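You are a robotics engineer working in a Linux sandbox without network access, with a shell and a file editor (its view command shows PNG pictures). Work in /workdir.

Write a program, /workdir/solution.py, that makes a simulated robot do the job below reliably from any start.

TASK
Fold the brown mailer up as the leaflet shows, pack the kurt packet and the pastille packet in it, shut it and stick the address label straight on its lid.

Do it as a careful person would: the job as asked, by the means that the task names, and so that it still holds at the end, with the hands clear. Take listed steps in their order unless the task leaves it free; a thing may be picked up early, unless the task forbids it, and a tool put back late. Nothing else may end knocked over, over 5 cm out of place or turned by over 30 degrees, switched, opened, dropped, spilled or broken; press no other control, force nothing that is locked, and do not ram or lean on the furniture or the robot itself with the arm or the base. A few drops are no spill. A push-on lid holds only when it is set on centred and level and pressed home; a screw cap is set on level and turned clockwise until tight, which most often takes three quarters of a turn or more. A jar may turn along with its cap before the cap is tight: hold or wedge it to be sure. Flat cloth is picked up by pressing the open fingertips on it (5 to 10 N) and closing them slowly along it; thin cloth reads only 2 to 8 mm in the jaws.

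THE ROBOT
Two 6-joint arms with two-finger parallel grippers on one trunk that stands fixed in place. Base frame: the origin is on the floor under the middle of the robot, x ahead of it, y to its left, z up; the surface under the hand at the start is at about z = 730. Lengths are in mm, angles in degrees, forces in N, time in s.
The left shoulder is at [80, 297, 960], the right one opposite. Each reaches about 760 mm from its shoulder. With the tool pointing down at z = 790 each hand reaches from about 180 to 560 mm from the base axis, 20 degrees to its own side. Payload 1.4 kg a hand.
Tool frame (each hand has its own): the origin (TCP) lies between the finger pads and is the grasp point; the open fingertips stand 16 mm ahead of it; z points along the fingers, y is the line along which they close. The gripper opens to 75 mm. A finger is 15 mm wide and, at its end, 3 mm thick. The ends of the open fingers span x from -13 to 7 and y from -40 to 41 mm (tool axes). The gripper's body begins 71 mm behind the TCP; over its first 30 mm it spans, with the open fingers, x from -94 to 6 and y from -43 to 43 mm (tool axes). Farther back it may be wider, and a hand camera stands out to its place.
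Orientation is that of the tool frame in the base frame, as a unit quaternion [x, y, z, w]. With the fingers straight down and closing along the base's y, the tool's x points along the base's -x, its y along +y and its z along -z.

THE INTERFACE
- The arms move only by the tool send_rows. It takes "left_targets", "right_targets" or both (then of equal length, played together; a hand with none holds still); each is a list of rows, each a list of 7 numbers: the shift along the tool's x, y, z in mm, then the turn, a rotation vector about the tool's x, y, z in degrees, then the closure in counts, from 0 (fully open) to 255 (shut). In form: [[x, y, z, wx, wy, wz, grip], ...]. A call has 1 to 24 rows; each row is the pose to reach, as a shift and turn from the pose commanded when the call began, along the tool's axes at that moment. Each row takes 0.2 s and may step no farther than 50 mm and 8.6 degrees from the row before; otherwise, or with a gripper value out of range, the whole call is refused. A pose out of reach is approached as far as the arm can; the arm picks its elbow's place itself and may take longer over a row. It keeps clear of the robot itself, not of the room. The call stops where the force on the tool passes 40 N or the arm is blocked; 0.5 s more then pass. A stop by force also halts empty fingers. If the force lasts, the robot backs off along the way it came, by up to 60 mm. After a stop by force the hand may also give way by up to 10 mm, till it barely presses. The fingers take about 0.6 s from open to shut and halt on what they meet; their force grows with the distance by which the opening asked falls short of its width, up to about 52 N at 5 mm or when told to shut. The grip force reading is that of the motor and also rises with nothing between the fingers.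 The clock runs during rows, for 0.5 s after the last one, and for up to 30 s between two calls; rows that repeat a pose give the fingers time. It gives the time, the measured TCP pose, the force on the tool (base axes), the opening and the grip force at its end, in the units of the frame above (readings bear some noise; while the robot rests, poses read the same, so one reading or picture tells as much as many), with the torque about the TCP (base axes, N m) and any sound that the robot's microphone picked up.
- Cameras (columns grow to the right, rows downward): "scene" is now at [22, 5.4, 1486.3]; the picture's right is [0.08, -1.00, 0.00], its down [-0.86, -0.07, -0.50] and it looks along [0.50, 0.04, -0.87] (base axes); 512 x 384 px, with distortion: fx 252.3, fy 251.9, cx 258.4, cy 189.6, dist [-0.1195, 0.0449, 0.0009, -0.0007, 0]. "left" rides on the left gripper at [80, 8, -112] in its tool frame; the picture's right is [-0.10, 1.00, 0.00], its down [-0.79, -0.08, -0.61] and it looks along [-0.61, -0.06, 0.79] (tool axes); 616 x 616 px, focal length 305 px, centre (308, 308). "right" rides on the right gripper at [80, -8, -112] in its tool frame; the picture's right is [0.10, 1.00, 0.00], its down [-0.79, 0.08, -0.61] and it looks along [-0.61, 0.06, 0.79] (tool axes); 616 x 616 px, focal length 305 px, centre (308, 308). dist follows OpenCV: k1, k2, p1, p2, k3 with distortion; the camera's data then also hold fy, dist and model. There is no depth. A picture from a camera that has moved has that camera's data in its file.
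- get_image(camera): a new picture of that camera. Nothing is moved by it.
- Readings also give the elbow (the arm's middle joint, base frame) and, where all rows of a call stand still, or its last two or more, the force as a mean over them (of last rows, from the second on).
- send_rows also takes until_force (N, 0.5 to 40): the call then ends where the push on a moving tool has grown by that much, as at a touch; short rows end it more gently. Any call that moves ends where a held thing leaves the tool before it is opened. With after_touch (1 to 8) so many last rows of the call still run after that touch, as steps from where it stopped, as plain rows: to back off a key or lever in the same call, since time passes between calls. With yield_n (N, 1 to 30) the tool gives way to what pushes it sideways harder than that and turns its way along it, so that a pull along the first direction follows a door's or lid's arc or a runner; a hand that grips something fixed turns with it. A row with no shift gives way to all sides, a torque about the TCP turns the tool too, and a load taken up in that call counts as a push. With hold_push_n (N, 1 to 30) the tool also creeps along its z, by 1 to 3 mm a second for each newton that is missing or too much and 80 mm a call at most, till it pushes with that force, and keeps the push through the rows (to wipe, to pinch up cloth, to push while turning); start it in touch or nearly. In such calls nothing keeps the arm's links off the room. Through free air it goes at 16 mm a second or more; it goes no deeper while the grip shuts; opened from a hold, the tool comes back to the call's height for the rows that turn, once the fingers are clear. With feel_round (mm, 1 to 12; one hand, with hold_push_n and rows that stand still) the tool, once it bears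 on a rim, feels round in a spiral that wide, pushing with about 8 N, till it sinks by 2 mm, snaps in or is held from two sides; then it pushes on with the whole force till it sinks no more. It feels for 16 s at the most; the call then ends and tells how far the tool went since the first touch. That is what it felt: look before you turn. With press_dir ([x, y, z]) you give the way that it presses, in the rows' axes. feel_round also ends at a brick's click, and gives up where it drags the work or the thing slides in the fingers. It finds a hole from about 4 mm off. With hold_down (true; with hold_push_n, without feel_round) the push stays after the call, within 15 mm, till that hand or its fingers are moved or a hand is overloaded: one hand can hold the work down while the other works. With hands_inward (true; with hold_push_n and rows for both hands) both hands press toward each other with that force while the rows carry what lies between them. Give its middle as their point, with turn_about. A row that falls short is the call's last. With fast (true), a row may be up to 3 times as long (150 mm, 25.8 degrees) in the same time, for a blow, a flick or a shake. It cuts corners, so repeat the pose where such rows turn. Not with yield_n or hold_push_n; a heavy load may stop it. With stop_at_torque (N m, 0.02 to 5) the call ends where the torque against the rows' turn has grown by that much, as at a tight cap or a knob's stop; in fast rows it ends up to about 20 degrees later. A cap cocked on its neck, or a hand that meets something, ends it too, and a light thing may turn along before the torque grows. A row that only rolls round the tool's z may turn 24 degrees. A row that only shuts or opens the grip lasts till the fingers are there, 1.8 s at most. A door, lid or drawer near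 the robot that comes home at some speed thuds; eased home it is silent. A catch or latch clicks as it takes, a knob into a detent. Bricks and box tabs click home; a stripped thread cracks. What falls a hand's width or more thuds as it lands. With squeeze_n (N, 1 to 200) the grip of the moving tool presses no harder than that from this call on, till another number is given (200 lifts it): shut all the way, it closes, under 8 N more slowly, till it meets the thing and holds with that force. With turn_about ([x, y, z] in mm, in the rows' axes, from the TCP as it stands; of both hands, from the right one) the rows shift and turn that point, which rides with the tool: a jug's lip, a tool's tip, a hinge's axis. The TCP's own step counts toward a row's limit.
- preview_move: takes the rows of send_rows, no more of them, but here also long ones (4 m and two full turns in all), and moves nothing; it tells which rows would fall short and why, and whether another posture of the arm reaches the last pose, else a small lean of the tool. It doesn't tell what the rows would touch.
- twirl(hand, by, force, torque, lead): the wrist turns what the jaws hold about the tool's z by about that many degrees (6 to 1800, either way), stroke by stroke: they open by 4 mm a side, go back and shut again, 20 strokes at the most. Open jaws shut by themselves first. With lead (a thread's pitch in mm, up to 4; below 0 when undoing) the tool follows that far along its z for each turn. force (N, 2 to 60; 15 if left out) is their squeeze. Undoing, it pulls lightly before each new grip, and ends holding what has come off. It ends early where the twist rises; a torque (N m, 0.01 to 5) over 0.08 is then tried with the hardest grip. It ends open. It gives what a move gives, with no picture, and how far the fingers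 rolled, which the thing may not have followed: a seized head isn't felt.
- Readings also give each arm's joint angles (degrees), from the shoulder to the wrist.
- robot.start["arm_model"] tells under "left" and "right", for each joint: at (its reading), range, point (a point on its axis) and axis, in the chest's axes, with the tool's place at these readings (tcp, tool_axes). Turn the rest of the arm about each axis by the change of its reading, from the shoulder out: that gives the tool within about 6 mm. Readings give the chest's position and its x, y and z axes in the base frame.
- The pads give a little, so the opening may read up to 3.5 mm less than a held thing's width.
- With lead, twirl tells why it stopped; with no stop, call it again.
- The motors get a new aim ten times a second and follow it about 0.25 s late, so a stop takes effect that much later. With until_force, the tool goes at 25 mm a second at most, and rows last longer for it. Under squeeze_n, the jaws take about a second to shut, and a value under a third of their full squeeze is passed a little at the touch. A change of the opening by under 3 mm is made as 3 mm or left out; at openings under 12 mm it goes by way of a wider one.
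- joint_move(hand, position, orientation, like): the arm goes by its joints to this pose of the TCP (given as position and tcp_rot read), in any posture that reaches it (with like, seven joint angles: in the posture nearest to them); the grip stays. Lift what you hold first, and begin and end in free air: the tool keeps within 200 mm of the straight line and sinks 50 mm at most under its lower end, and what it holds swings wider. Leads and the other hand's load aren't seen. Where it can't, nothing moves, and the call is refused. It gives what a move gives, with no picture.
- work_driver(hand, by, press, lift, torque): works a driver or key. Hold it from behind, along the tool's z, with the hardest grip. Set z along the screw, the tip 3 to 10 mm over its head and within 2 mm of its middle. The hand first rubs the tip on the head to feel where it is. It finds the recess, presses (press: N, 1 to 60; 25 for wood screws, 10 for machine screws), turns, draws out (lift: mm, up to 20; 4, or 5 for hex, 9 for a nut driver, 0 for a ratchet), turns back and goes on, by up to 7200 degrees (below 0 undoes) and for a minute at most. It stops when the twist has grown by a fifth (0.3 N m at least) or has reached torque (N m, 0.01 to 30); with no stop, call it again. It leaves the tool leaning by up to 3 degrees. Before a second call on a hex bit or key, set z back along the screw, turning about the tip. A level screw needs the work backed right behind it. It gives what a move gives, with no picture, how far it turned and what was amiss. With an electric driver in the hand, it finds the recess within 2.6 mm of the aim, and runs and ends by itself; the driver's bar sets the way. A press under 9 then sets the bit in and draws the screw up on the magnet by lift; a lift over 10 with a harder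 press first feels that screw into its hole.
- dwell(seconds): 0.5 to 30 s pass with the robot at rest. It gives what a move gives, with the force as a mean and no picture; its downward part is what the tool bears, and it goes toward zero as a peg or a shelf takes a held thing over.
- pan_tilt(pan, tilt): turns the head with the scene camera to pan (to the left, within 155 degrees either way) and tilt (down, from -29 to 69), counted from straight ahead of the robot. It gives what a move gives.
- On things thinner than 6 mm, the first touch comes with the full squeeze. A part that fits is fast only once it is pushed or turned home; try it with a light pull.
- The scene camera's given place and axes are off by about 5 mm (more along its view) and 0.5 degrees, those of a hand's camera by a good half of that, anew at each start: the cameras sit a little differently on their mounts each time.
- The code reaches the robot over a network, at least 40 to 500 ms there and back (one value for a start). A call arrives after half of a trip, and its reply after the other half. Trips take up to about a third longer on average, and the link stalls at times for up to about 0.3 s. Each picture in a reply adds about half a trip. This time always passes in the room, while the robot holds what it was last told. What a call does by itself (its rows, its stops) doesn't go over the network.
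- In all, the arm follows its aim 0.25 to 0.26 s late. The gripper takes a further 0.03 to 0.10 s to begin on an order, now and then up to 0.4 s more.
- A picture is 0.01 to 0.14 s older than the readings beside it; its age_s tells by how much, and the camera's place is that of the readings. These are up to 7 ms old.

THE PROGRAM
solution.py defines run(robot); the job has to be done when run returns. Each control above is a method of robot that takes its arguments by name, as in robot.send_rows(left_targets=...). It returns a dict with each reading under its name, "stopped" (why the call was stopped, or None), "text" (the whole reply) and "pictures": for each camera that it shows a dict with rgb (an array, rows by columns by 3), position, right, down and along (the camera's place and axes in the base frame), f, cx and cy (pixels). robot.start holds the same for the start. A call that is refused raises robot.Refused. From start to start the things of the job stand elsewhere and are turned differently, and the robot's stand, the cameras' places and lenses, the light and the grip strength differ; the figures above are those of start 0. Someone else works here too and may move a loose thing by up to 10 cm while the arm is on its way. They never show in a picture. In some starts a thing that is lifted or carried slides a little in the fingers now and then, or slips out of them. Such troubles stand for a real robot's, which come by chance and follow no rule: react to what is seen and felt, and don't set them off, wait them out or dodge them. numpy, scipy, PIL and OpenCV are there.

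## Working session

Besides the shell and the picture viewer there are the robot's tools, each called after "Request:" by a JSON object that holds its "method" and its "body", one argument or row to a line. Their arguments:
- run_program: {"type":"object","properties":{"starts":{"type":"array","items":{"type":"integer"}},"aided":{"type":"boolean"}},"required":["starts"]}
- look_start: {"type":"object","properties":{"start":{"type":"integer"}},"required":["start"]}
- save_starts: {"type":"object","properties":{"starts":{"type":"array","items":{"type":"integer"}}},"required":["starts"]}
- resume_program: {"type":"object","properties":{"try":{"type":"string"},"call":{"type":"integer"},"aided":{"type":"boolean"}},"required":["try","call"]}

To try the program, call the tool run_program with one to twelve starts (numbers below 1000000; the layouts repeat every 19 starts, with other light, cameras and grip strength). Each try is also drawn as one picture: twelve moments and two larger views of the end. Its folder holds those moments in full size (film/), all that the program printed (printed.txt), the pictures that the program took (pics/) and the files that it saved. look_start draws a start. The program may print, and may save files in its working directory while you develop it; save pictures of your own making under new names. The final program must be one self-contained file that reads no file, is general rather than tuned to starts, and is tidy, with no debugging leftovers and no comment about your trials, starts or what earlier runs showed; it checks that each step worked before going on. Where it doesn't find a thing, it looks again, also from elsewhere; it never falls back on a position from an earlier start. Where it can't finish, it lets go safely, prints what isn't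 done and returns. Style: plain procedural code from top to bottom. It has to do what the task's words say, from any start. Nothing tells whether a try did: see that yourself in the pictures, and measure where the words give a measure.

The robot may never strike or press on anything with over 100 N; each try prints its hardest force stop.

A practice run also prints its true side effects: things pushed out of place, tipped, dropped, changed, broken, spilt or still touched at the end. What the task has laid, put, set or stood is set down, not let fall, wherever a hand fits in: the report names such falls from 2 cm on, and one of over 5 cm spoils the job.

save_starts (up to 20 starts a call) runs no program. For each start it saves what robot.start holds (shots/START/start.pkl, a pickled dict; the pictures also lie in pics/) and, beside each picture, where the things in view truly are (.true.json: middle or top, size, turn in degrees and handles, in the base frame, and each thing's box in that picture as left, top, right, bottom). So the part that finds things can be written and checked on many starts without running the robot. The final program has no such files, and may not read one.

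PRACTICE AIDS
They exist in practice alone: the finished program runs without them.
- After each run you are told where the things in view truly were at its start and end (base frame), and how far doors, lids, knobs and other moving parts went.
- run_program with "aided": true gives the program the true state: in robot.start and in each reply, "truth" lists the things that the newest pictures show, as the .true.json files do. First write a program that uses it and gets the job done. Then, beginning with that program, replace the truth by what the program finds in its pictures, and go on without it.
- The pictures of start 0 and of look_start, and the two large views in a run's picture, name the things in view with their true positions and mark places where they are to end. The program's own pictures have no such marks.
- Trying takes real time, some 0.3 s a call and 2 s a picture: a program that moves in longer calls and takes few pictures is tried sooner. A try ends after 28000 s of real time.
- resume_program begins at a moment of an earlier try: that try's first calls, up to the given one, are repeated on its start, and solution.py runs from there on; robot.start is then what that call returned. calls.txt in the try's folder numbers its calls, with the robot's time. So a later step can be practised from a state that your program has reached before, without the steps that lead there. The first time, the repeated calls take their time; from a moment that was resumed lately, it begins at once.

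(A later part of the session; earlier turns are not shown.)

```bash
cd /workdir; cat src/g_fold.py
```

```text
# ---------------------------------------------------------------- creasing

NUDGED = {'x': 5, 'y': 5, 'yaw': 2.5}


def pin(p, R, load=10):
    """Holds the mailer down with shut fingertips."""
    p = touching(p, R)
    return [way(p + 10 * UP, R), way(p + 3 * UP, R), way(p, R, -load / 2 * UP), way(p, R, -load * UP, hold=1)]


def unpin(h, rise=15):
    at_rest = stay(h, force=(0, 0, 0))
    return [stay(h, force=S.arm[h].force / 2), at_rest, way(at_rest.p + 12 * UP, at_rest.R), way(at_rest.p + rise * UP, at_rest.R, step=45)]


def outward(name):
    return along(*PANELS[name].out)


def finger(R, out, opening):
    """The inner corner of the end of the finger on that side."""
    return vec(4.5, np.sign(R[:, 1] @ out) * opening / 2, 16)


def swung(name, edge, angle, reach=1.0, under=0.0):
    """A point of a panel, a share of the way from its crease to the given edge, with the panel at this angle."""
    panel, edge = PANELS[name], vec(*edge, CARD / 2)
    p = edge - panel.out * ((edge - panel.crease) @ panel.out) * (1 - reach) - under * UP
    return on_panel(name, p, **{name: angle})


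def pry_tuck(x, press):
    """Raises the tuck's edge by friction, far enough for it to stay off the table; False if the finger lost the edge."""
    out, held, holding = outward('tuck'), at(0, 20, CARD), slanted(outward('front'), 35, 12)
    R, start = slanted(out, 12), at(x, 308, 0.5)
    fly({'left': route('left', start + 7 * out + 22 * UP, R, opening=45, point=finger(R, out, 45), over=TABLE + 100),
         'right': route('right', held + 24 * UP, holding, opening=0, over=TABLE + 100)})
    against = pin(held, holding, 12)
    move({'left': [way(start + 7 * out + z * UP, R) for z in (10, 4)] + [way(start + 7 * out, R, -3 * UP, hold=2)], 'right': against})
    floor = np.clip(where('left')[2] - start[2], -5, 5) * UP
    acting = [way(start + floor + gap * out, R, -press * UP - push * out)
              for gap, push in ((4, 2), (2, 3.5), (0, 4.5), (0, 5.5), (0, 6.3), (0, 7), (0, 7.5), (0, 8), (0, 8), (0, 8))]

    def edge(lid):
        return on_panel('tuck', (x, 308, 1), back=min(lid, 9), lid=lid, tuck=min(lid / 4, 4)) + floor

    for a in (0, 0, 0.15, 0.3, 0.6, 1, 1.4, 2, 2.7, 3.5, 4.5, 5.5, 6.5, 7.7, 9, 11, 13, 15, 17, 19, 21, 23, 24, 24):
        radial = unit(edge(a) - on_panel('lid', (x, 127, 1), back=min(a, 9)))
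        acting.append(way(edge(a), R, -8 * radial + min(1.3, a / 6) * np.cross(along(1, 0, 0), radial)))
    move({'left': acting, 'right': [way(against[-1].p, holding, -12 * UP + max(0, -w.force @ out - 2.5) * out) for w in acting]})
    overrun = (edge(24) - where('left')) @ radial;say('  overrun',overrun.round())
    move({'left': [way(edge(18), R, -4 * radial), way(edge(12), R, -1 * radial), way(edge(7) + 8 * out, R), way(edge(6) + 30 * out, R)],
          'right': [way(against[-1].p, holding, -12 * UP + push * out) for push in (1, 0)]})
    return overrun < 20


def break_back():
    """Gets a finger under the raised tuck and lifts it till the back wall's crease gives."""
    out = outward('tuck')
    R = slanted(out, 45, 10)
    ways = [way(at(0, 335, 35), R, opening=75, point=finger(R, out, 75), swing=8), way(at(0, 325, 14), R), way(at(0, 318, 7), R, hold=1),
            way(at(0, 285, 7), R, step=12)]
    for a in (8, 14, 20, 27, 34, 41, 48, 48, 36, 24, 14):
        ways.append(way(on_panel('tuck', (0, 283, 0), back=a, lid=8, tuck=0), R, 1.2 * UP * (a > 14)))
    move({'left': ways + [way(ways[-1].p + 50 * out, R), way(ways[-1].p + 50 * out + 30 * UP, R, opening=0, point=TIP)]})
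    S.box.update(back=11, lid=5)


def tuck_height():
    move({'right': unpin('right', 60), 'left': stay('left')})
    look({**NUDGED, 'back': 6, 'lid': 4, 'tuck': 2})
    return on_panel('tuck', (0, 308, 0))[2] - TABLE


def lift_lid_end():
    for x, press in ((0, 1.8), (-25, 2.6), (25, 1.3), (0, 2.2), (-25, 3.2), (25, 1.8)):
        S.box.update(back=0, lid=0, tuck=0)
        try:
            if not pry_tuck(x, press):
                if tuck_height() < 12:
                    continue
                move({'right': pin(at(0, 20, CARD), stay('right').R, 12)})
            break_back()
        except Stopped:
            recover()
            continue
        if tuck_height() > 28:
            return
    raise GiveUp('the lid could not be lifted off the table')


def beside(h, name, edge, backward):
    """The route that lays an open finger next to a flat panel's edge."""
    out = outward(name)
    R, p = slanted(out, 45, backward), swung(name, edge, 0) + 14 * out + (5.5 + backward / 6) * UP
    return route(h, p + 20 * UP, R, opening=75, point=finger(R, out, 75), over=TABLE + 100) + [way(p + 6 * UP, R), way(p, R)]


def slip_under(h, name, far=34):
    now = stay(h)
    move({h: way(now.p - far * outward(name), now.R, step=12, hold=1)})


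def felt_angle(h, name):
    """The angle round a panel's crease at which the fingertip stands."""
    panel = PANELS[name]
    p = apply(inverse(frames(S.box)[panel.parent]), where(h)) - panel.crease
    return np.degrees(np.arctan2(p[2], p @ panel.out))


def raise_front():
    """Tips the blank by pressing its lid down, gets a finger under the front wall and bends it over."""
    out, edge, holding = outward('front'), (30, -126.3), slanted(outward('back'), 35, 12)
    fly({'left': route('left', on_panel('lid', (0, 215, 30)), holding, opening=0, over=TABLE + 130), 'right': beside('right', 'front', edge, 10)})
    move({'left': [way(at(0, 215, 25), holding, step=15)] + pin(at(0, 215, CARD), holding, 4)})
    slip_under('right', 'front')
    move({'left': unpin('left', 25) + [way(at(0, 205, 90), holding, step=20), way(at(30, 8, 60), holding, step=45), way(at(30, 8, 25), holding)]
          + pin(at(30, 8, CARD), holding, 14)})
    R = stay('right').R

    def at_angle(a, push):
        return way(swung('front', edge, a, 0.82, 1.5), R, frames({**S.box, 'front': a})['front'][:3, 2] * push)

    ways = [way(stay('right').p, R, 1.75 * (UP - out), opening=w, point=finger(R, out, w)) for w in (59, 42, 26)]
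    ways += [at_angle(a, push) for a, push in ((22, 4.2), (30, 5.6), (40, 7), (50, 7))]
    for push in (7, 9, 11):
        move({'right': ways + [at_angle(55, push)] * 2})
        ways = [];say('  felt',felt_angle('right', 'front').round())
        if felt_angle('right', 'front') > 58:
            break
    ways = [at_angle(a, np.interp(a, (90, 135), (4.5, 7))) for a in (70, 81, 92, 103, 114, 125, 136, 136, 136)]
    ways += [at_angle(a, push) for a, push in ((120, 2.8), (104, 0.7), (88, 0), (72, 0), (58, 0))]
    move({'right': ways + [way(ways[-1].p + 30 * (out + UP), R), way(ways[-1].p + 30 * out + 70 * UP, R)]})
    move({'left': unpin('left', 90)})
    S.box['front'] = 68


def stand_lid_up():
    """Pinches the tuck and swings lid and back wall up together, keeping them taut."""
    out, start = outward('back'), dict(S.box)
    held, holding = at(0, 10, CARD), slanted(-out, 22, 12)

    def on_tuck(back, y=274.0, push=0.0, pull=0.0, **more):
        left = np.interp(back, (start['back'], 60), (1, 0))
        bends = {'back': back, 'lid': start['lid'] * left - 4 * (1 - left), 'tuck': start['tuck'] * left}
        T = frames({**S.box, **bends})['tuck']
        R = slanted(out, min(66, 90 - sum(bends.values())), np.interp(S.box['y'], (-10, 90), (20, 42)))
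        return way(apply(T, (-5, y, CARD / 2)), R, push * T[:3, 2] + pull * T[:3, 1], swing=8.3, step=45, **more)

    first = on_tuck(start['back'], 335)
    fly({'left': route('left', first.p, first.R, opening=60, over=TABLE + 150),
         'right': route('right', held + 24 * UP, holding, opening=0, over=TABLE + 100)})
    ways = [on_tuck(start['back'], 305), on_tuck(start['back'], hold=1), on_tuck(start['back'], opening=0, hold=3)]
    move({'left': ways, 'right': pin(held, holding, 14)})
    ways = [on_tuck(a, push=1.8, pull=np.interp(a, (45, 70), (3.5, 0))) for a in np.r_[start['back'] + 2, np.arange(start['back'] + 6, 98, 7), 98]]
    ways += [on_tuck(a) for a in (90, 78, 66, 56)]
    move({'left': ways + [on_tuck(52, opening=60, hold=2), on_tuck(52, 310), on_tuck(52, 345)]})
    move({'right': unpin('right', 60)})
    S.box.update(back=45, lid=0, tuck=0)


def raise_back():
    """Bends the back wall far over with shut fingertips, so that it stays well up."""
    out, start = outward('back'), S.box['back']
    backward = np.interp(S.box['y'], (-10, 90), (20, 36))
    R, held, holding = slanted(out, 63, backward), at(0, -18, CARD), slanted(-out, 18, 12)

    def behind(back, push=0.0):
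        T = frames({**S.box, 'back': back})['back']
        return way(apply(T, (0, 114, -4)), slanted(out, np.interp(back, (55, 90), (63, 52)), backward), push * T[:3, 2], step=45)

    fly({'left': [way(at(0, 320, 170), stay('left').R, opening=0, step=45), way(at(0, 300, 70), R, step=45, swing=14), way(at(0, 220, 30), R, step=45)],
         'right': route('right', held + 24 * UP, holding, opening=0)})
    ways = [way(at(0, 180, 20), R), way(at(0, 150, 16), R), way(at(0, 130, 16), R), way(at(0, 113, 18), R)]
    ways += [behind(a, np.interp(a, (start, 110, 126), (1, 4.2, 7.5))) for a in np.r_[np.linspace(start + 4, 126, 9), 126, 126]]
    ways += [behind(a, push) for a, push in ((112, 3), (95, 1), (75, 0), (55, 0))]
    against = pin(held, holding, 14)
    against += [way(against[-1].p, holding, against[-1].force + max(0, -w.force @ out - 3) * out) for w in ways[4:]]
    move({'left': ways + [way(at(0, 170, 60), R), way(at(0, 290, 150), R, step=45)], 'right': against})
    move({'right': unpin('right', 90)})
    S.box.update(back=55, lid=0)


def ready(h):
    """The route to a place beside the mailer from which the hand's camera sees it."""
    return route(h, at(200 * ACROSS[h], -30, 150), slanted(outward(h + ' outer'), 20, 5), over=TABLE + 130)


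def front_grip(h, place=None, angle=85, x=35):
    """Where a hand pinches the upright front wall with the mailer at this place."""
    box = {**S.box, **dict(zip(PLACE, place_of(S.box) if place is None else place)), 'front': angle}
    return apply(frames(box)['front'], (x * ACROSS[h], -104, CARD / 2)), rz(box['yaw']) @ rx(85 - angle) @ rz(90 - 90 * SIDE[h]) @ ry(-23) @ DOWN


def take_front(h, others, **grip):
    p, R = front_grip(h, **grip)
    start = p + 10 * outward('front')
    fly({h: route(h, start + 45 * UP, R, opening=60, over=TABLE + 135), **others})
    move({h: [way(start + 15 * UP, R), way(start, R, hold=1), way(p, R, opening=0, hold=3)]})


def leave_front(h, p, spring=6):
    R, aside = stay(h).R, p + spring * outward('front')
    return [way(p, R), way(aside, R, opening=50, hold=2), way(aside - 60 * R[:, 2], R)]


def slide_to(h, goal):
    """Takes the mailer by its front wall and slides it to another place."""
    take_front(h, {OTHER[h]: ready(OTHER[h])} if abs(wrap(goal[2] - S.box['yaw'])) < 30 else {})
    path = best_path(outline(S.box), place_of(S.box), goal)
    length = max(abs(path[-1, 2] - path[0, 2]) / 6, np.linalg.norm(path[-1, :2] - path[0, :2]) / 20)
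    places = [[np.interp(t, np.linspace(0, 1, len(path)), c) for c in path.T] for t in eased(length, 1)]
    move({h: [way(*front_grip(h, place), step=45, swing=8.3) for place in places + places[-1:]]})
    S.box.update(zip(PLACE, goal))
    move({h: leave_front(h, front_grip(h)[0])})
    fly({h: ready(h) for h in SIDE})


def carry_round():
    """Turns the mailer so that its sides point to the two arms."""
    R = front_grip('left')[1]
    fly({'right': rest('right'), 'left': [way(at(0, 290, 150), stay('left').R), way(at(-20, 280, 255), R, step=45, swing=14),
                                          way(at(-35, 170, 255), R, step=60), way(at(-35, -40, 130), R, step=70)]})
    slide_to('left', S.place_for['right'])


def pushing(p, R, way_on):
    """Where the shut fingertips are when their end touches p on its way in this direction."""
    return p + 5.5 * R[:, 0] - way_on * (abs(way_on @ R) @ (8, 3, 0))


def ear_ways(h, wall):
    """Ways for shut fingertips that get behind an ear and bend it far in; its wall gives as it is pushed."""
    name, out, back = '%s %s ear' % (h, wall), outward(h + ' outer'), wall == 'back'
    ways = []
    for a, push in ((-40, 0), (-24, 0), (-8, 0.3), (8, 1.2), *((a, 2.1) for a in range(22, 62, 13)), *((a, 1.7) for a in range(75, 168, 14)),
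                    (168, 2.5), (168, 2.5), (146, 0.5), (121, 0), (96, 0), (71, 0)):
        R = slanted(out, np.interp(a, (20, 90), (45, 30)), np.interp(a, (20, 110), (5, 15) if back else (14, 8)))
        T = frames({**S.box, name: a, wall: S.box[wall] + 8 * push * cos(a)})[name]
        p = apply(T, (ACROSS[h] * np.interp(a, (40, 100), (133, 140)), 93 if back else -93, 0))
        ways.append(way(np.maximum(pushing(p, R, T[:3, 2]), touching(vec(p[0], p[1], TABLE + 7), R) * UP - (999, 999, 0)), R, push * T[:3, 2]))
    return ways


def across(h, x, z, y=-10):
    """A point so far out toward this hand's side, and so high."""
    return at(ACROSS[h] * x, y, z)


def fold_ears(h):
    """Bends in the two ears of a side while the other hand holds the base down."""
    other, out = OTHER[h], outward(h + ' outer')
    held, holding = across(h, 15, CARD), slanted(-out, 25, 12)
    for wall in ('front', 'back'):
        ways = ear_ways(h, wall)
        routes = {h: route(h, ways[0].p + 45 * out + 25 * UP, ways[0].R, opening=0, over=TABLE + 120)}
        if wall == 'front':
            routes[other] = route(other, held + 24 * UP, holding, opening=0, over=TABLE + 120)
        fly(routes)
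        ways = {h: [way(ways[0].p + 20 * out + 5 * UP, ways[0].R)] + ways + [way(ways[-1].p + 60 * UP + 15 * out, ways[-1].R)]}
        move({**ways, other: pin(held, holding, 14)} if wall == 'front' else ways)
        S.box['%s %s ear' % (h, wall)] = 86
    move({other: unpin(other, 100)})


def raise_side(h):
    """Lifts the mailer by its front wall to get a finger under a side flap, sets it down and bends the flap upright."""
    other, outer, edge, out = OTHER[h], h + ' outer', (ACROSS[h] * 229.3, -10), outward(h + ' outer')
    take_front(other, {h: beside(h, outer, edge, 28)})
    p, R = front_grip(other)
    move({other: way(p + 42 * UP + 8 * outward('back'), R, step=15)})
    slip_under(h, outer, 28)
    under = stay(h)
    ways = [way(under.p, under.R, opening=w, point=finger(under.R, out, w)) for w in (68, 61, 54, 47, 40, 40, 40, 40)]
    for a, push in ((14, 1), (22, 1.7), *((a, 2) for a in range(32, 93, 10)), (98, 2), (98, 2), (85, 1), (70, 0.3), (55, 0), (40, 0), (28, 0)):
        ways.append(way(swung(outer, edge, a, 0.83, 1.5), under.R, push * (cos(a) * UP - sin(a) * out)))
    move({h: ways + [way(ways[-1].p + 50 * out + 15 * UP, under.R), way(ways[-1].p + 60 * out + 80 * UP, under.R)],
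          other: [way(p + z * UP, R) for z in (24, 12, 6, 3, 0)] + [way(p, R, -press * UP) for press in (2, 5, 8)]})
    move({other: [way(p, R, -3 * UP)] + leave_front(other, p)})
    S.box.update({outer: 44, 'front': 68})


def hold_ends(h):
    """Pinches a back ear and bears down on it till the back wall is upright; the fingers then lie on the front ear and keep that wall up too."""
    other, name, start, out = OTHER[h], h + ' back ear', S.box['back'], outward(h + ' outer')
    backward = np.interp(np.linalg.norm((across(h, 95, 0, 60) - shoulder(h))[:2]), (455, 505), (6, 22))

    def on_ear(back, press=0.0, above=0.0, **more):
        share = np.interp(back, (start, 90), (0, 1))
        p = on_panel(name, (ACROSS[h] * 146, 97, CARD / 2), **{'back': back, name: 88})
        to_crease = unit(np.cross(out, np.cross(at(0, 64, 0) - p, out)))
        return way(p + above * UP, slanted(out, -2, backward + (58 - backward) * share), press * (0.8 * (1 - share) * (to_crease + UP) - UP), **more)

    first = on_ear(start, above=50)
    take_front(other, {h: route(h, first.p, first.R, opening=36, over=TABLE + 120)}, angle=90, x=50)
    move({h: [on_ear(start, above=15), on_ear(start, hold=1), on_ear(start, opening=0, hold=4)], other: stay(other, force=-3 * UP)}, squeeze_n=10)
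    move({h: [on_ear(start, 4)] + [on_ear(a, 8) for a in np.linspace(start, 92, 8)] + [on_ear(92, 10, hold=2)]})
    move({h: stay(h, hold=1), other: stay(other)}, squeeze_n=200)
    move({other: leave_front(other, stay(other).p, 0)})
    S.box.update({'front': 88, 'back': 88, name: 90})


def roll_over(h, ease):
    """Pushes a side flap upright and over the ears with one finger, backs its wall with the other and pinches it shut."""
    other, outer, top, inner, out = OTHER[h], h + ' outer', h + ' top', h + ' inner', outward(h + ' outer')

    def straddle(wall, bend, inward, down, clear=0.0):
        first = min(0.75 * bend, 90)
        T = frames({**S.box, outer: wall, top: first, inner: bend - first})
        outside = apply(T[outer], (ACROSS[h] * 147, -10, -np.interp(bend, (60, 105), (9, 0))))
        inside = apply(T[inner], (ACROSS[h] * np.interp(bend, (50, 110), (203, 210)), -10, -clear))
        span = inside - outside
        R = slanted(out, np.clip(np.degrees(np.arctan2(span[2], -span @ out)), 0, 56) if wall > 80 else 56, 22)
        closing = R[:, 1] * np.sign(-R[:, 1] @ out)
        opening = span @ closing if bend > 40 else np.interp(wall, (50, 88), (30, 62))
        return way(inside - closing * opening / 2, R, -inward * out - down * UP, opening=opening, point=TIP, swing=8.3)

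    ways = [straddle(*k) for k in ((30, 0, 0, 0, 8), (44, 0, 0.1, -0.1), (58, 0, 0.6, -0.4), (72, 2, 1.1, -0.4), (84, 4, 1.6, -0.2), (91, 8, 2.6, 0.3),
                                   (92, 20, 3.8, 1.4), (92, 32, 4.3, 2.6), (92, 44, 4, 3.6), (92, 56, 3.3, 4.1), (92, 68, 2.6, 4.1), *[(91, 80, 2, 4)] * 4,
                                   (91, 92, 1.7, 4), (90, 104, 1.4, 4.5), (90, 116, 1.2, 5.8), (90, 126, 1, 7), (90, 134, 1, 7.5),
                                   (90, 142, 1, 7.5), (90, 150, 1, 7), (90, 162, 1.2, 5), (90, 174, 1.5, 3))]
    fly({h: route(h, ways[0].p + 45 * out + 10 * UP, ways[0].R, opening=30, over=TABLE + 150)})
    ways += [way(ways[-1].p, ways[-1].R, -3 * UP, opening=0, hold=2)]
    held = stay(other)
    easing = np.interp(np.arange(len(ways)), (10, 13), (0, 1)) * ease
    move({h: ways, other: [way(held.p + 6 * e * UP, held.R, held.force * (1 - e) - 0.8 * (w.force @ out) * out) for e, w in zip(easing, ways)]})
    p, R = ways[-1].p, ways[-1].R
    move({h: [way(p, R, -6 * UP, hold=2), way(p - 4 * UP, R, -10 * UP), way(p - 8 * UP, R, -12 * UP, hold=2)]}, squeeze_n=7)
    move({h: [way(p - 4 * UP, R, -3 * UP), way(p, R, opening=24, hold=2), way(p - 80 * R[:, 2], R)]}, squeeze_n=200)
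    S.box.update({outer: 90, top: 90, inner: 90})


def seat_tabs(h):
    """Presses on the ridge of a rolled side, so that its tabs go home."""
    R, ridge = lean(S.box['yaw'] + 90 + 90 * SIDE[h], 0), across(h, 97, 67)
    fly({h: route(h, ridge + 25 * UP, R, opening=40)})
    move({h: pin(ridge, R, 13) + unpin(h, 30)})


def take_side(h):
    """Pinches a rolled side wall."""
    R, p = slanted(outward(h + ' outer'), 0, 22), across(h, 95, 40)
    fly({h: route(h, p - 65 * R[:, 2], R, opening=40)})
    move({h: [way(p, R, step=20, hold=1), way(p, R, opening=0, hold=3)]})


def slide_by_side(goal, press):
    """Slides the mailer, pinched by its left wall, to this place and bears down on it there."""
    start, R, ways = place_of(S.box), stay('left').R, []
    for t in eased(max(np.linalg.norm((goal - start)[:2]) / 20, abs(goal[2] - start[2]) / 5), 1):
        S.box.update(zip(PLACE, start + t * (goal - start)))
        ways.append(way(across('left', 95, 40), rz(t * (goal[2] - start[2])) @ R))
    move({'left': ways + [way(ways[-1].p, ways[-1].R, -share * press * UP) for share in (0, 0.4, 1)]})


def change_sides():
    """Lets the ends go, and takes the mailer by its rolled side to where the other side has room."""
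    held = stay('right')
    move({'right': [way(held.p, held.R, opening=30, hold=2)] + [way(held.p - 50 * held.R[:, 2] + z * UP, held.R) for z in (25, 90)]})
    fly({'right': ready('right')})
    take_side('left')
    slide_by_side(S.place_for['right'], 10)
    S.box.update(front=86, back=87)


def set_for_packing():
    fly({'right': ready('right')})
    slide_by_side(vec(448, 48, -90), 0)
    held = stay('left')
    move({'left': [way(held.p, held.R, opening=36, hold=2), way(held.p - 75 * held.R[:, 2], held.R)]})
    fly({'left': ready('left')})
```

```bash
cd /workdir; cat src/h_pack.py; cat src/dev.py
```

```text
# ---------------------------------------------------------------- packing and shutting

def packet_grip(name):
    """The better of the two grips across a packet's width, a little short of its middle, and the room that it has."""
    packet, other = S.things[name], S.things[PACKETS[1 - PACKETS.index(name)]]
    near = np.vstack([laid(outline(S.box), place_of(S.box)), laid(np.mgrid[-25:26:25, -50:51:20].reshape(2, -1).T, np.r_[other.top[:2], other.yaw])])
    fingers = laid(np.mgrid[-45:46:90, -30:31:15].reshape(2, -1).T, np.r_[packet.top[:2], packet.yaw])
    grips = []
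    for heading in packet.yaw + vec(90, -90):
        R = lean(heading, 25)
        p = touching(np.r_[packet.top[:2] + 10 * vec(cos(heading), sin(heading)), TABLE + 3], R)
        grips.append((p, R, min(cKDTree(near).query(fingers)[0].min() - 20, *(room('left', p + z * UP, R, 75) for z in (10, 90)))))
    return max(grips, key=lambda grip: grip[2])


def take_packet(name):
    """Grips a packet and lifts it, first sliding it to where there is room for that; False if it isn't held then."""
    size = LOOKS[name].width
    seek(name, 'left')
    for _ in range(3):
        p, R, spare = packet_grip(name)
        if spare > 0:
            break
        shove(name, parking_spot(name, laid(outline(S.box, [(x, y) for x in (-150, -200) for y in (-60, 0, 60)]), place_of(S.box)), 375)[0])
    fly({'left': route('left', p + 40 * UP, R, opening=75, over=TABLE + 100)})
    move({'left': [way(p + 15 * UP, R), way(p, R, step=8, hold=1), way(p, R, opening=0, hold=5)]}, squeeze_n=25)
    say('  grip', width('left'), p, S.last['left_gripper_force'])
    move({'left': [way(p + 10 * UP, R), way(p + 95 * UP, R, hold=1)]})
    return abs(width('left') - size) < 7


def put_packet(name, x):
    R, size = lean(S.box['yaw'] - 90, 25), LOOKS[name].width
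    p = touching(at(x, -4, CARD + 3), R)
    move({'left': route('left', at(-210, -35, 100), R)[:-1] + [way(at(x, -20, 100), R, step=40), way(at(x, -9, 85), R, hold=1)]})
    move({'left': [way(at(x, -4, 60), R, step=15), way(p + 8 * UP, R, step=15), way(p, R, step=4), way(p, R, -3 * UP, hold=1)]})
    move({'left': [way(p, R, opening=size + 8, hold=2), way(p + 30 * UP, R, step=15), way(at(x, -20, 115), R, hold=1)]}, squeeze_n=200)


def pack():
    for name, x in zip(PACKETS, (-29, 33)):
        if not take_packet(name):
            raise GiveUp('the %s was not held' % name)
        put_packet(name, x)
        S.things[name] = SimpleNamespace(top=at(x, 6, CARD + LOOKS[name].height), yaw=S.box['yaw'])
        found = find_thing(take_view('left'), name, TABLE + CARD, near=at(x, 5, 0))
        say('  put', name, found and (apply(inverse(frames(S.box)['base']), found.top), found.yaw, getattr(found,'score',0)), {k:v for k,v in truth().get(name,{}).items() if k in('centre','yaw','tilt')})
        fly({'left': [way(at(-200, -40, 130), stay('left').R, step=60)]})


def on_flap(name, p, toward, camera, **angles):
    """A pinch at this point of a panel, with the fingers along one way in the panel and the camera to another."""
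    T = frames({**S.box, **angles})[name]
    return apply(T, (*p, CARD / 2)), T[:3, :3] @ tool(toward, np.cross(toward, camera))


def fold_wings():
    """Pinches both wings of the lid, turns them in and lowers the lid till they are between the side walls."""
    def pinch(h, wing, lid, clear=0.0, down=0.0, **more):
        s = ACROSS[h]
        p, R = on_flap(h + ' wing', (s * 127, 208), vec(-s * sin(33), -cos(33), 0), vec(s, 0, 0), lid=lid, **{h + ' wing': wing})
        return way(p - clear * R[:, 2], R, -down * UP, swing=8.3, **more)

    fly({h: route(h, pinch(h, 0, 0).p + along(55 * ACROSS[h], 0, 10), pinch(h, 0, 0).R, opening=50) for h in SIDE})
    move({h: [pinch(h, 0, 0, hold=1), pinch(h, 0, 0, opening=0, hold=3)] for h in SIDE})
    move({h: [pinch(h, a, -1, down=1) for a in np.linspace(4, 98, 14)] + [pinch(h, 98, -1, down=2, hold=1)]
          + [pinch(h, np.interp(a, (15, 36), (98, 94)), a, down=3) for a in (3, 8, 14, 20, 26, 32, 38, 38)] for h in SIDE})
    move({h: [pinch(h, 94, 36, down=1), pinch(h, 92, 34, opening=24, hold=2), pinch(h, 92, 32, 30), pinch(h, 80, 25, 70)] for h in SIDE})
    S.box.update({'lid': 26, 'left wing': 88, 'right wing': 88})


def bend_tuck():
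    """Pinches the tuck, bends it forward and draws the lid down by it."""
    def pinch(lid, tuck, clear=0.0, down=0.0, **more):
        p, R = on_flap('tuck', (55, 285), vec(-sin(57), -cos(57), 0), vec(-1, 0, 0), lid=lid, tuck=tuck)
        return way(p - clear * R[:, 2], R, -down * UP, swing=8.3, **more)

    start = S.box['lid']
    first = pinch(start, 0, 60)
    fly({'right': route('right', first.p, first.R, opening=70), 'left': ready('left')})
    move({'right': [pinch(start, 0, 30), pinch(start, 0, hold=1), pinch(start, 0, opening=0, hold=3)]})
    ways = [pinch(np.interp(a, (0, 30), (start, 23)), a, down=3) for a in (4, 10, 17, 24, 31, 38, 45, 52, 58, 62, 62)]
    ways += [pinch(a, np.interp(a, (23, 53), (62, 27)), down=4) for a in (29, 36, 43, 49, 53, 53)]
    move({'right': ways + [pinch(50, 28, down=1), pinch(48, 28, opening=36, hold=2), pinch(48, 28, 60)]})
    S.box.update(lid=46, tuck=28)


def tuck_in():
    """One fingertip bends the tuck under and leads its edge in behind the front wall; the other bears on the lid."""
    start, front, holding = dict(S.box), outward('front'), slanted(outward('left outer'), 22, 10)

    def on_tuck(lid, tuck, push=0.0, draw=0.0, clear=0.0):
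        T = frames({**S.box, 'lid': lid, 'tuck': tuck})['tuck']
        R = lean(S.box['yaw'] - 90, np.interp(lid + tuck, (85, 150), (35, 50)), 90)
        p = apply(T, (0, 289, -clear))
        return way(pushing(p, R, T[:3, 2]), R, push * T[:3, 2] + draw * T[:3, 1])

    def on_lid(lid, push=0.0, back=0.0, clear=0.0):
        T = frames({**S.box, 'lid': lid})['lid']
        return way(pushing(apply(T, (0, 154, -clear)), holding, T[:3, 2]), holding, push * T[:3, 2] + back * front)

    first, above = on_tuck(start['lid'], start['tuck'], clear=30), on_lid(start['lid'], clear=25)
    fly({'right': route('right', first.p, first.R, opening=0, over=TABLE + 190), 'left': route('left', above.p, holding, opening=0, over=TABLE + 170)})
    steps = [(48, 30, 0, 0, 0), (48, 32, 1, 0, 2), (48, 42, 2.5, -0.5, 4), (48, 52, 4.2, -1.5, 4), (48, 62, 5.8, -2.3, 4), (48, 72, 6, -2, 4), (48, 82, 5.5, -1, 4),
             (49, 92, 5, 0, 4), (50, 102, 5, 0.5, 4), (52, 112, 5, 1, 5), (55, 115, 5, 1.3, 7), (59, 115, 5, 1.3, 9), (63, 114, 4.7, 1.3, 10),
             (67, 112, 4.5, 1.3, 11), (71, 110, 4.3, 1.3, 11), (74, 108, 4, 1.3, 11), (74, 108, 4, 1.3, 11)]
    last = on_tuck(74, 100)
    move({'right': [on_tuck(lid, tuck, push, draw) for lid, tuck, push, draw, _ in steps] + [way(last.p, last.R), way(last.p + 15 * front + 5 * UP, last.R), way(last.p + 15 * front + 60 * UP + along(40, 0, 0), last.R)],
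          'left': [on_lid(lid, press, max(0, push * sin(lid + tuck - 90) - press * cos(lid) - 1)) for lid, tuck, push, _, press in steps] + [on_lid(74, 10)]})
    move({'left': [on_lid(74, 4), on_lid(74), on_lid(74, clear=40)]})
    S.box.update(lid=74, tuck=98)


def press_lid():
    R = slanted(outward('left outer'), 15, 5)
    p = touching(at(0, -35, 66), R)
    fly({'right': ready('right'), 'left': route('left', p + 55 * UP, R, opening=50)})
    move({'left': [way(p + z * UP, R, -3 * UP) for z in (30, 20, 10, 0)] + [way(p, R, -7 * UP), way(p, R, -12 * UP, hold=2)] + [way(p, R, -5 * UP), way(p, R), way(p + 70 * UP, R)]})
    S.box.update(lid=90, tuck=90)

# ---- development helpers
import os,re,pickle,time
np.set_printoptions(precision=1,suppress=True,linewidth=220)
def say(*a):
    open('log.txt','a').write(' '.join(str(x) for x in a)+'\n')
def note(r):
    extra=[l for l in r['text'].split('\n') if l.strip() and not l.startswith(('time_s','left_','right_','chest','head','stops so','left joints allow','right joints allow'))]
    if extra: say('  TEXT',r['time_s'],[e[:230] for e in extra])
    if r.get('sound') or r.get('sounds'): say('  SOUND',r.get('sound'),r.get('sounds'))
    if 'truth' in r: S.truth=r['truth']
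    if 'out of reach' in r['text']: raise GiveUp('short')
def start_no():
    m=re.search(r'start(\d+)',os.getcwd());return int(m.group(1)) if m else None
def truth(): return {t['name'].replace('brown mailer ',''):t for t in getattr(S,'truth',None) or S.robot.start.get('truth',[])}
def snap(c):
    r=S.robot.get_image(camera=c)
    if 'truth' in r: S.truth=r['truth']
    return r['pictures'][c]
def M(*p): return apply(S.M,p)
def Md(*d): return S.M[:3,:3]@np.array(d,float)
def true_frame():
    m=truth()['brown mailer'];S.M=pose([m['centre'][0],m['centre'][1],730],rz(m['yaw']))
SHORT={'front wall':'F','back wall':'B','lid':'lid','tuck flap':'tuck'}
for _s in('left','right'):
    for _a,_b in(('front ear','fe'),('back ear','be'),('outer wall','o'),('wall top','t'),('inner wall','i'),('lid wing','w')): SHORT[_s+' '+_a]=_b+_s[0].upper()
def angles(): return {SHORT.get(k,k):round(v['now']) for k,v in truth().items() if abs(v.get('now',0))>1}
def rep(h,tag=''):
    m=truth().get('brown mailer',{})
    say(tag,h[0],'t',S.last['time_s'],'at',apply(inverse(S.M),where(h)),'dq',true_joints(h)-S.arm[h].aim,'F',S.M[:3,:3].T@S.last[h+'_ft_force'],'w',width(h),m.get('centre'),m.get('yaw'),m.get('tilt'),str(angles()).replace("'",''))
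def checkpoint(name):
    d={k:v for k,v in vars(S).items() if k not in('robot','views')}
    pickle.dump(d,open(f'/workdir/ck/{start_no()}_{S.last["time_s"]:.1f}.pkl','wb'));say('CHECKPOINT',name,S.last['time_s'])
def restore(robot):
    import glob
    t=robot.start['time_s']
    if t<0.5: return False
    fs=glob.glob(f'/workdir/ck/{start_no()}_*.pkl');f=min(fs,key=lambda f:(round(abs(float(f.rsplit('_',1)[1][:-4])-t),1),-os.path.getmtime(f)))
    vars(S).update(pickle.load(open(f,'rb')));S.robot=robot;say('RESTORED',f,t);return True
LONG={'front wall':'front','back wall':'back','lid':'lid','tuck flap':'tuck'}
for _s in('left','right'):
    for _a,_b in(('front ear','front ear'),('back ear','back ear'),('outer wall','outer'),('wall top','top'),('inner wall','inner'),('lid wing','wing')): LONG[_s+' '+_a]=_s+' '+_b
def true_box():
    t=truth();b=dict(getattr(S,'box',None) or flat_blank(0,0,0));m=t.get('brown mailer')
    if m: b.update(x=m['centre'][0],y=m['centre'][1],yaw=m['yaw'])
    b.update({LONG[k]:v['now'] for k,v in t.items() if k in LONG});return b
def draw_fit(view,box,camera=None,size=400):
    camera=camera_pose(view) if camera is None else camera;im=view.rgb.copy();k=3 if view.name=='scene' else 1
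    if hasattr(view,'kind'): im[view.kind==0]=im[view.kind==0]//2+[0,0,70]
    e=find_edges(view,camera,box,3) if hasattr(view,'kind') else None
    im=cv2.resize(im,None,fx=k,fy=k,interpolation=cv2.INTER_CUBIC)
    for T,slab in zip(frames(box).values(),SLABS): cv2.polylines(im,[np.rint(((pixels(view,camera,apply(T,slab.mean(0)))+.5)*k-.5).clip(-4000,4000)).astype(np.int32)],True,(255,255,0),1)
    if e:
        for p in e.uv: cv2.circle(im,tuple(np.rint((p+.5)*k-.5).astype(int).tolist()),2,(0,255,0),-1)
    if k==3:
        u,v=((pixels(view,camera,vec(box['x']+30,box['y'],760)))*3).astype(int);u=np.clip(u,308,1228);v=np.clip(v,308,844);im=im[v-308:v+308,u-308:u+308]
    else: im=im[::-1,::-1]
    return cv2.resize(im,(size,size),interpolation=cv2.INTER_AREA)
def sheet(ims,path,cols=4):
    ims=list(ims)+[ims[0]*0]*(-len(ims)%cols);cv2.imwrite(path,np.vstack([np.hstack(ims[i:i+cols]) for i in range(0,len(ims),cols)])[...,::-1])
def seen(views,spread,doubt,share):
    t=true_box();S.nlook=getattr(S,'nlook',0)+1
    say('  LOOK',S.nlook,'t%.0f'%S.last['time_s'],'share %.2f'%share,' '.join('%s %.0f±%.1f(%.0f)'%(n,S.box[n],doubt[n],t[n]) for n in spread))
    sheet([draw_fit(v,S.box) for v in views],'look%02d.jpg'%S.nlook,len(views))
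    pickle.dump(([SimpleNamespace(**{k:x for k,x in vars(v).items() if k not in('red','light','kind')}) for v in views],S.err,S.mount,S.box,t,spread),open('look%02d.pkl'%S.nlook,'wb'))
_move=move
def rel(h): return apply(inverse(frames(S.box)['base']),where(h))
def brief(tag=''):
    m=truth().get('brown mailer',{});B=inverse(frames(S.box)['base'])
    if getattr(S,'slip',0) and m:
        TB=inverse(frames(true_box())['base']);say('    ',tag,*['%s on%s off%s F%s'%(h[0],apply(TB,where(h)).round().astype(int),(where(h)-stay(h).p).round().astype(int),np.round(S.last[h+'_ft_force']).astype(int)) for h in S.moved],m['centre'],m['yaw']);return
    say('   ',tag,'t%.1f'%S.last['time_s'],*['%s aim%s off%s w%.0f'%(h[0],apply(B,stay(h).p).round().astype(int),(B[:3,:3]@(where(h)-stay(h).p)).round().astype(int),width(h))+(' f%s'%(B[:3,:3]@S.last[h+'_ft_force']).round().astype(int) if getattr(S,'forces',0) else '') for h in S.moved[:1]],'box',apply(B,m.get('centre',[0,0,0])).round().astype(int),'%.0f'%wrap(m.get('yaw',0)-S.box['yaw']),' '.join('%s%d'%(k,v) for k,v in sorted(angles().items()) if not getattr(S,'only',None) or re.search(S.only,k)))
def move(ways,**o):
    k=getattr(S,'trace',0);S.moved=list(ways)
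    if not k or o.get('until_force'): return _move(ways,**o)
    ways={h:[SimpleNamespace(**{**vars(w),'hold':0}) for w in(W if isinstance(W,list) else[W]) for _ in range(w.hold+1)] for h,W in ways.items()}
    for i in range(0,max(map(len,ways.values())),k):
        try: _move({h:W[i:i+k] for h,W in ways.items() if W[i:i+k]},**o)
        finally: brief('row%d'%(i+k))
def get_picture(name): return snap(name)

def card_points(box):
    out=[];names=[]
    for (n,p),T in zip(PANELS.items(),frames(box).values()):
        lo,hi=p.outline.min(0),p.outline.max(0);g=np.mgrid[lo[0]:hi[0]:4,lo[1]:hi[1]:4].reshape(2,-1).T
        g=np.array([q for q in g if cv2.pointPolygonTest(p.outline.astype(np.float32),tuple(map(float,q)),False)>=0])
        out.append(apply(T,np.insert(g,2,1.5,axis=1)));names+=[n]*len(g)
    return np.vstack(out),names
def graze(routes,tag,least=6,first=0):
    if not hasattr(S,'box'): return
    P,names=card_points(S.box);tree=cKDTree(P);bodies={}
    for h,W in routes.items():
        worst=(99,);prev=S.arm[h]
        for i,arm in enumerate(plan_rows(h,W if isinstance(W,list) else [W])):
            for t in(.5,1):
                B=balls(h,prev.aim+(arm.aim-prev.aim)*t,arm.opening)[first:];d,k=tree.query(B[:,:3]);d=d-B[:,3];j=d.argmin()
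                g=gap_to_stand(h,balls(h,prev.aim+(arm.aim-prev.aim)*t,arm.opening))-8
                if g<worst[0]: worst=(round(g),'row',i,'stand')
                if d[j]<worst[0]: worst=(round(d[j]),'row',i,'ball',int(j+first),names[k[j]])
            prev=arm
        if worst[0]<least: say('  GRAZE',tag,'t%.0f'%S.last['time_s'],h,*worst)
if 'mock' in os.getcwd():
    _fly=fly;_go=go
    def fly(routes): graze(routes,'fly');_fly(routes)
    def go(ways,**o):
        if not o.get('fast'): graze(ways,'move',4,6)
        r=_go(ways,**o);g=gap_between(*[balls(h,S.arm[h].aim,S.arm[h].opening) for h in SIDE])
        if g<15: say('  GRAZE arms t%.0f'%S.last['time_s'],round(g),*[rel(h).round() for h in SIDE])
        return r
```

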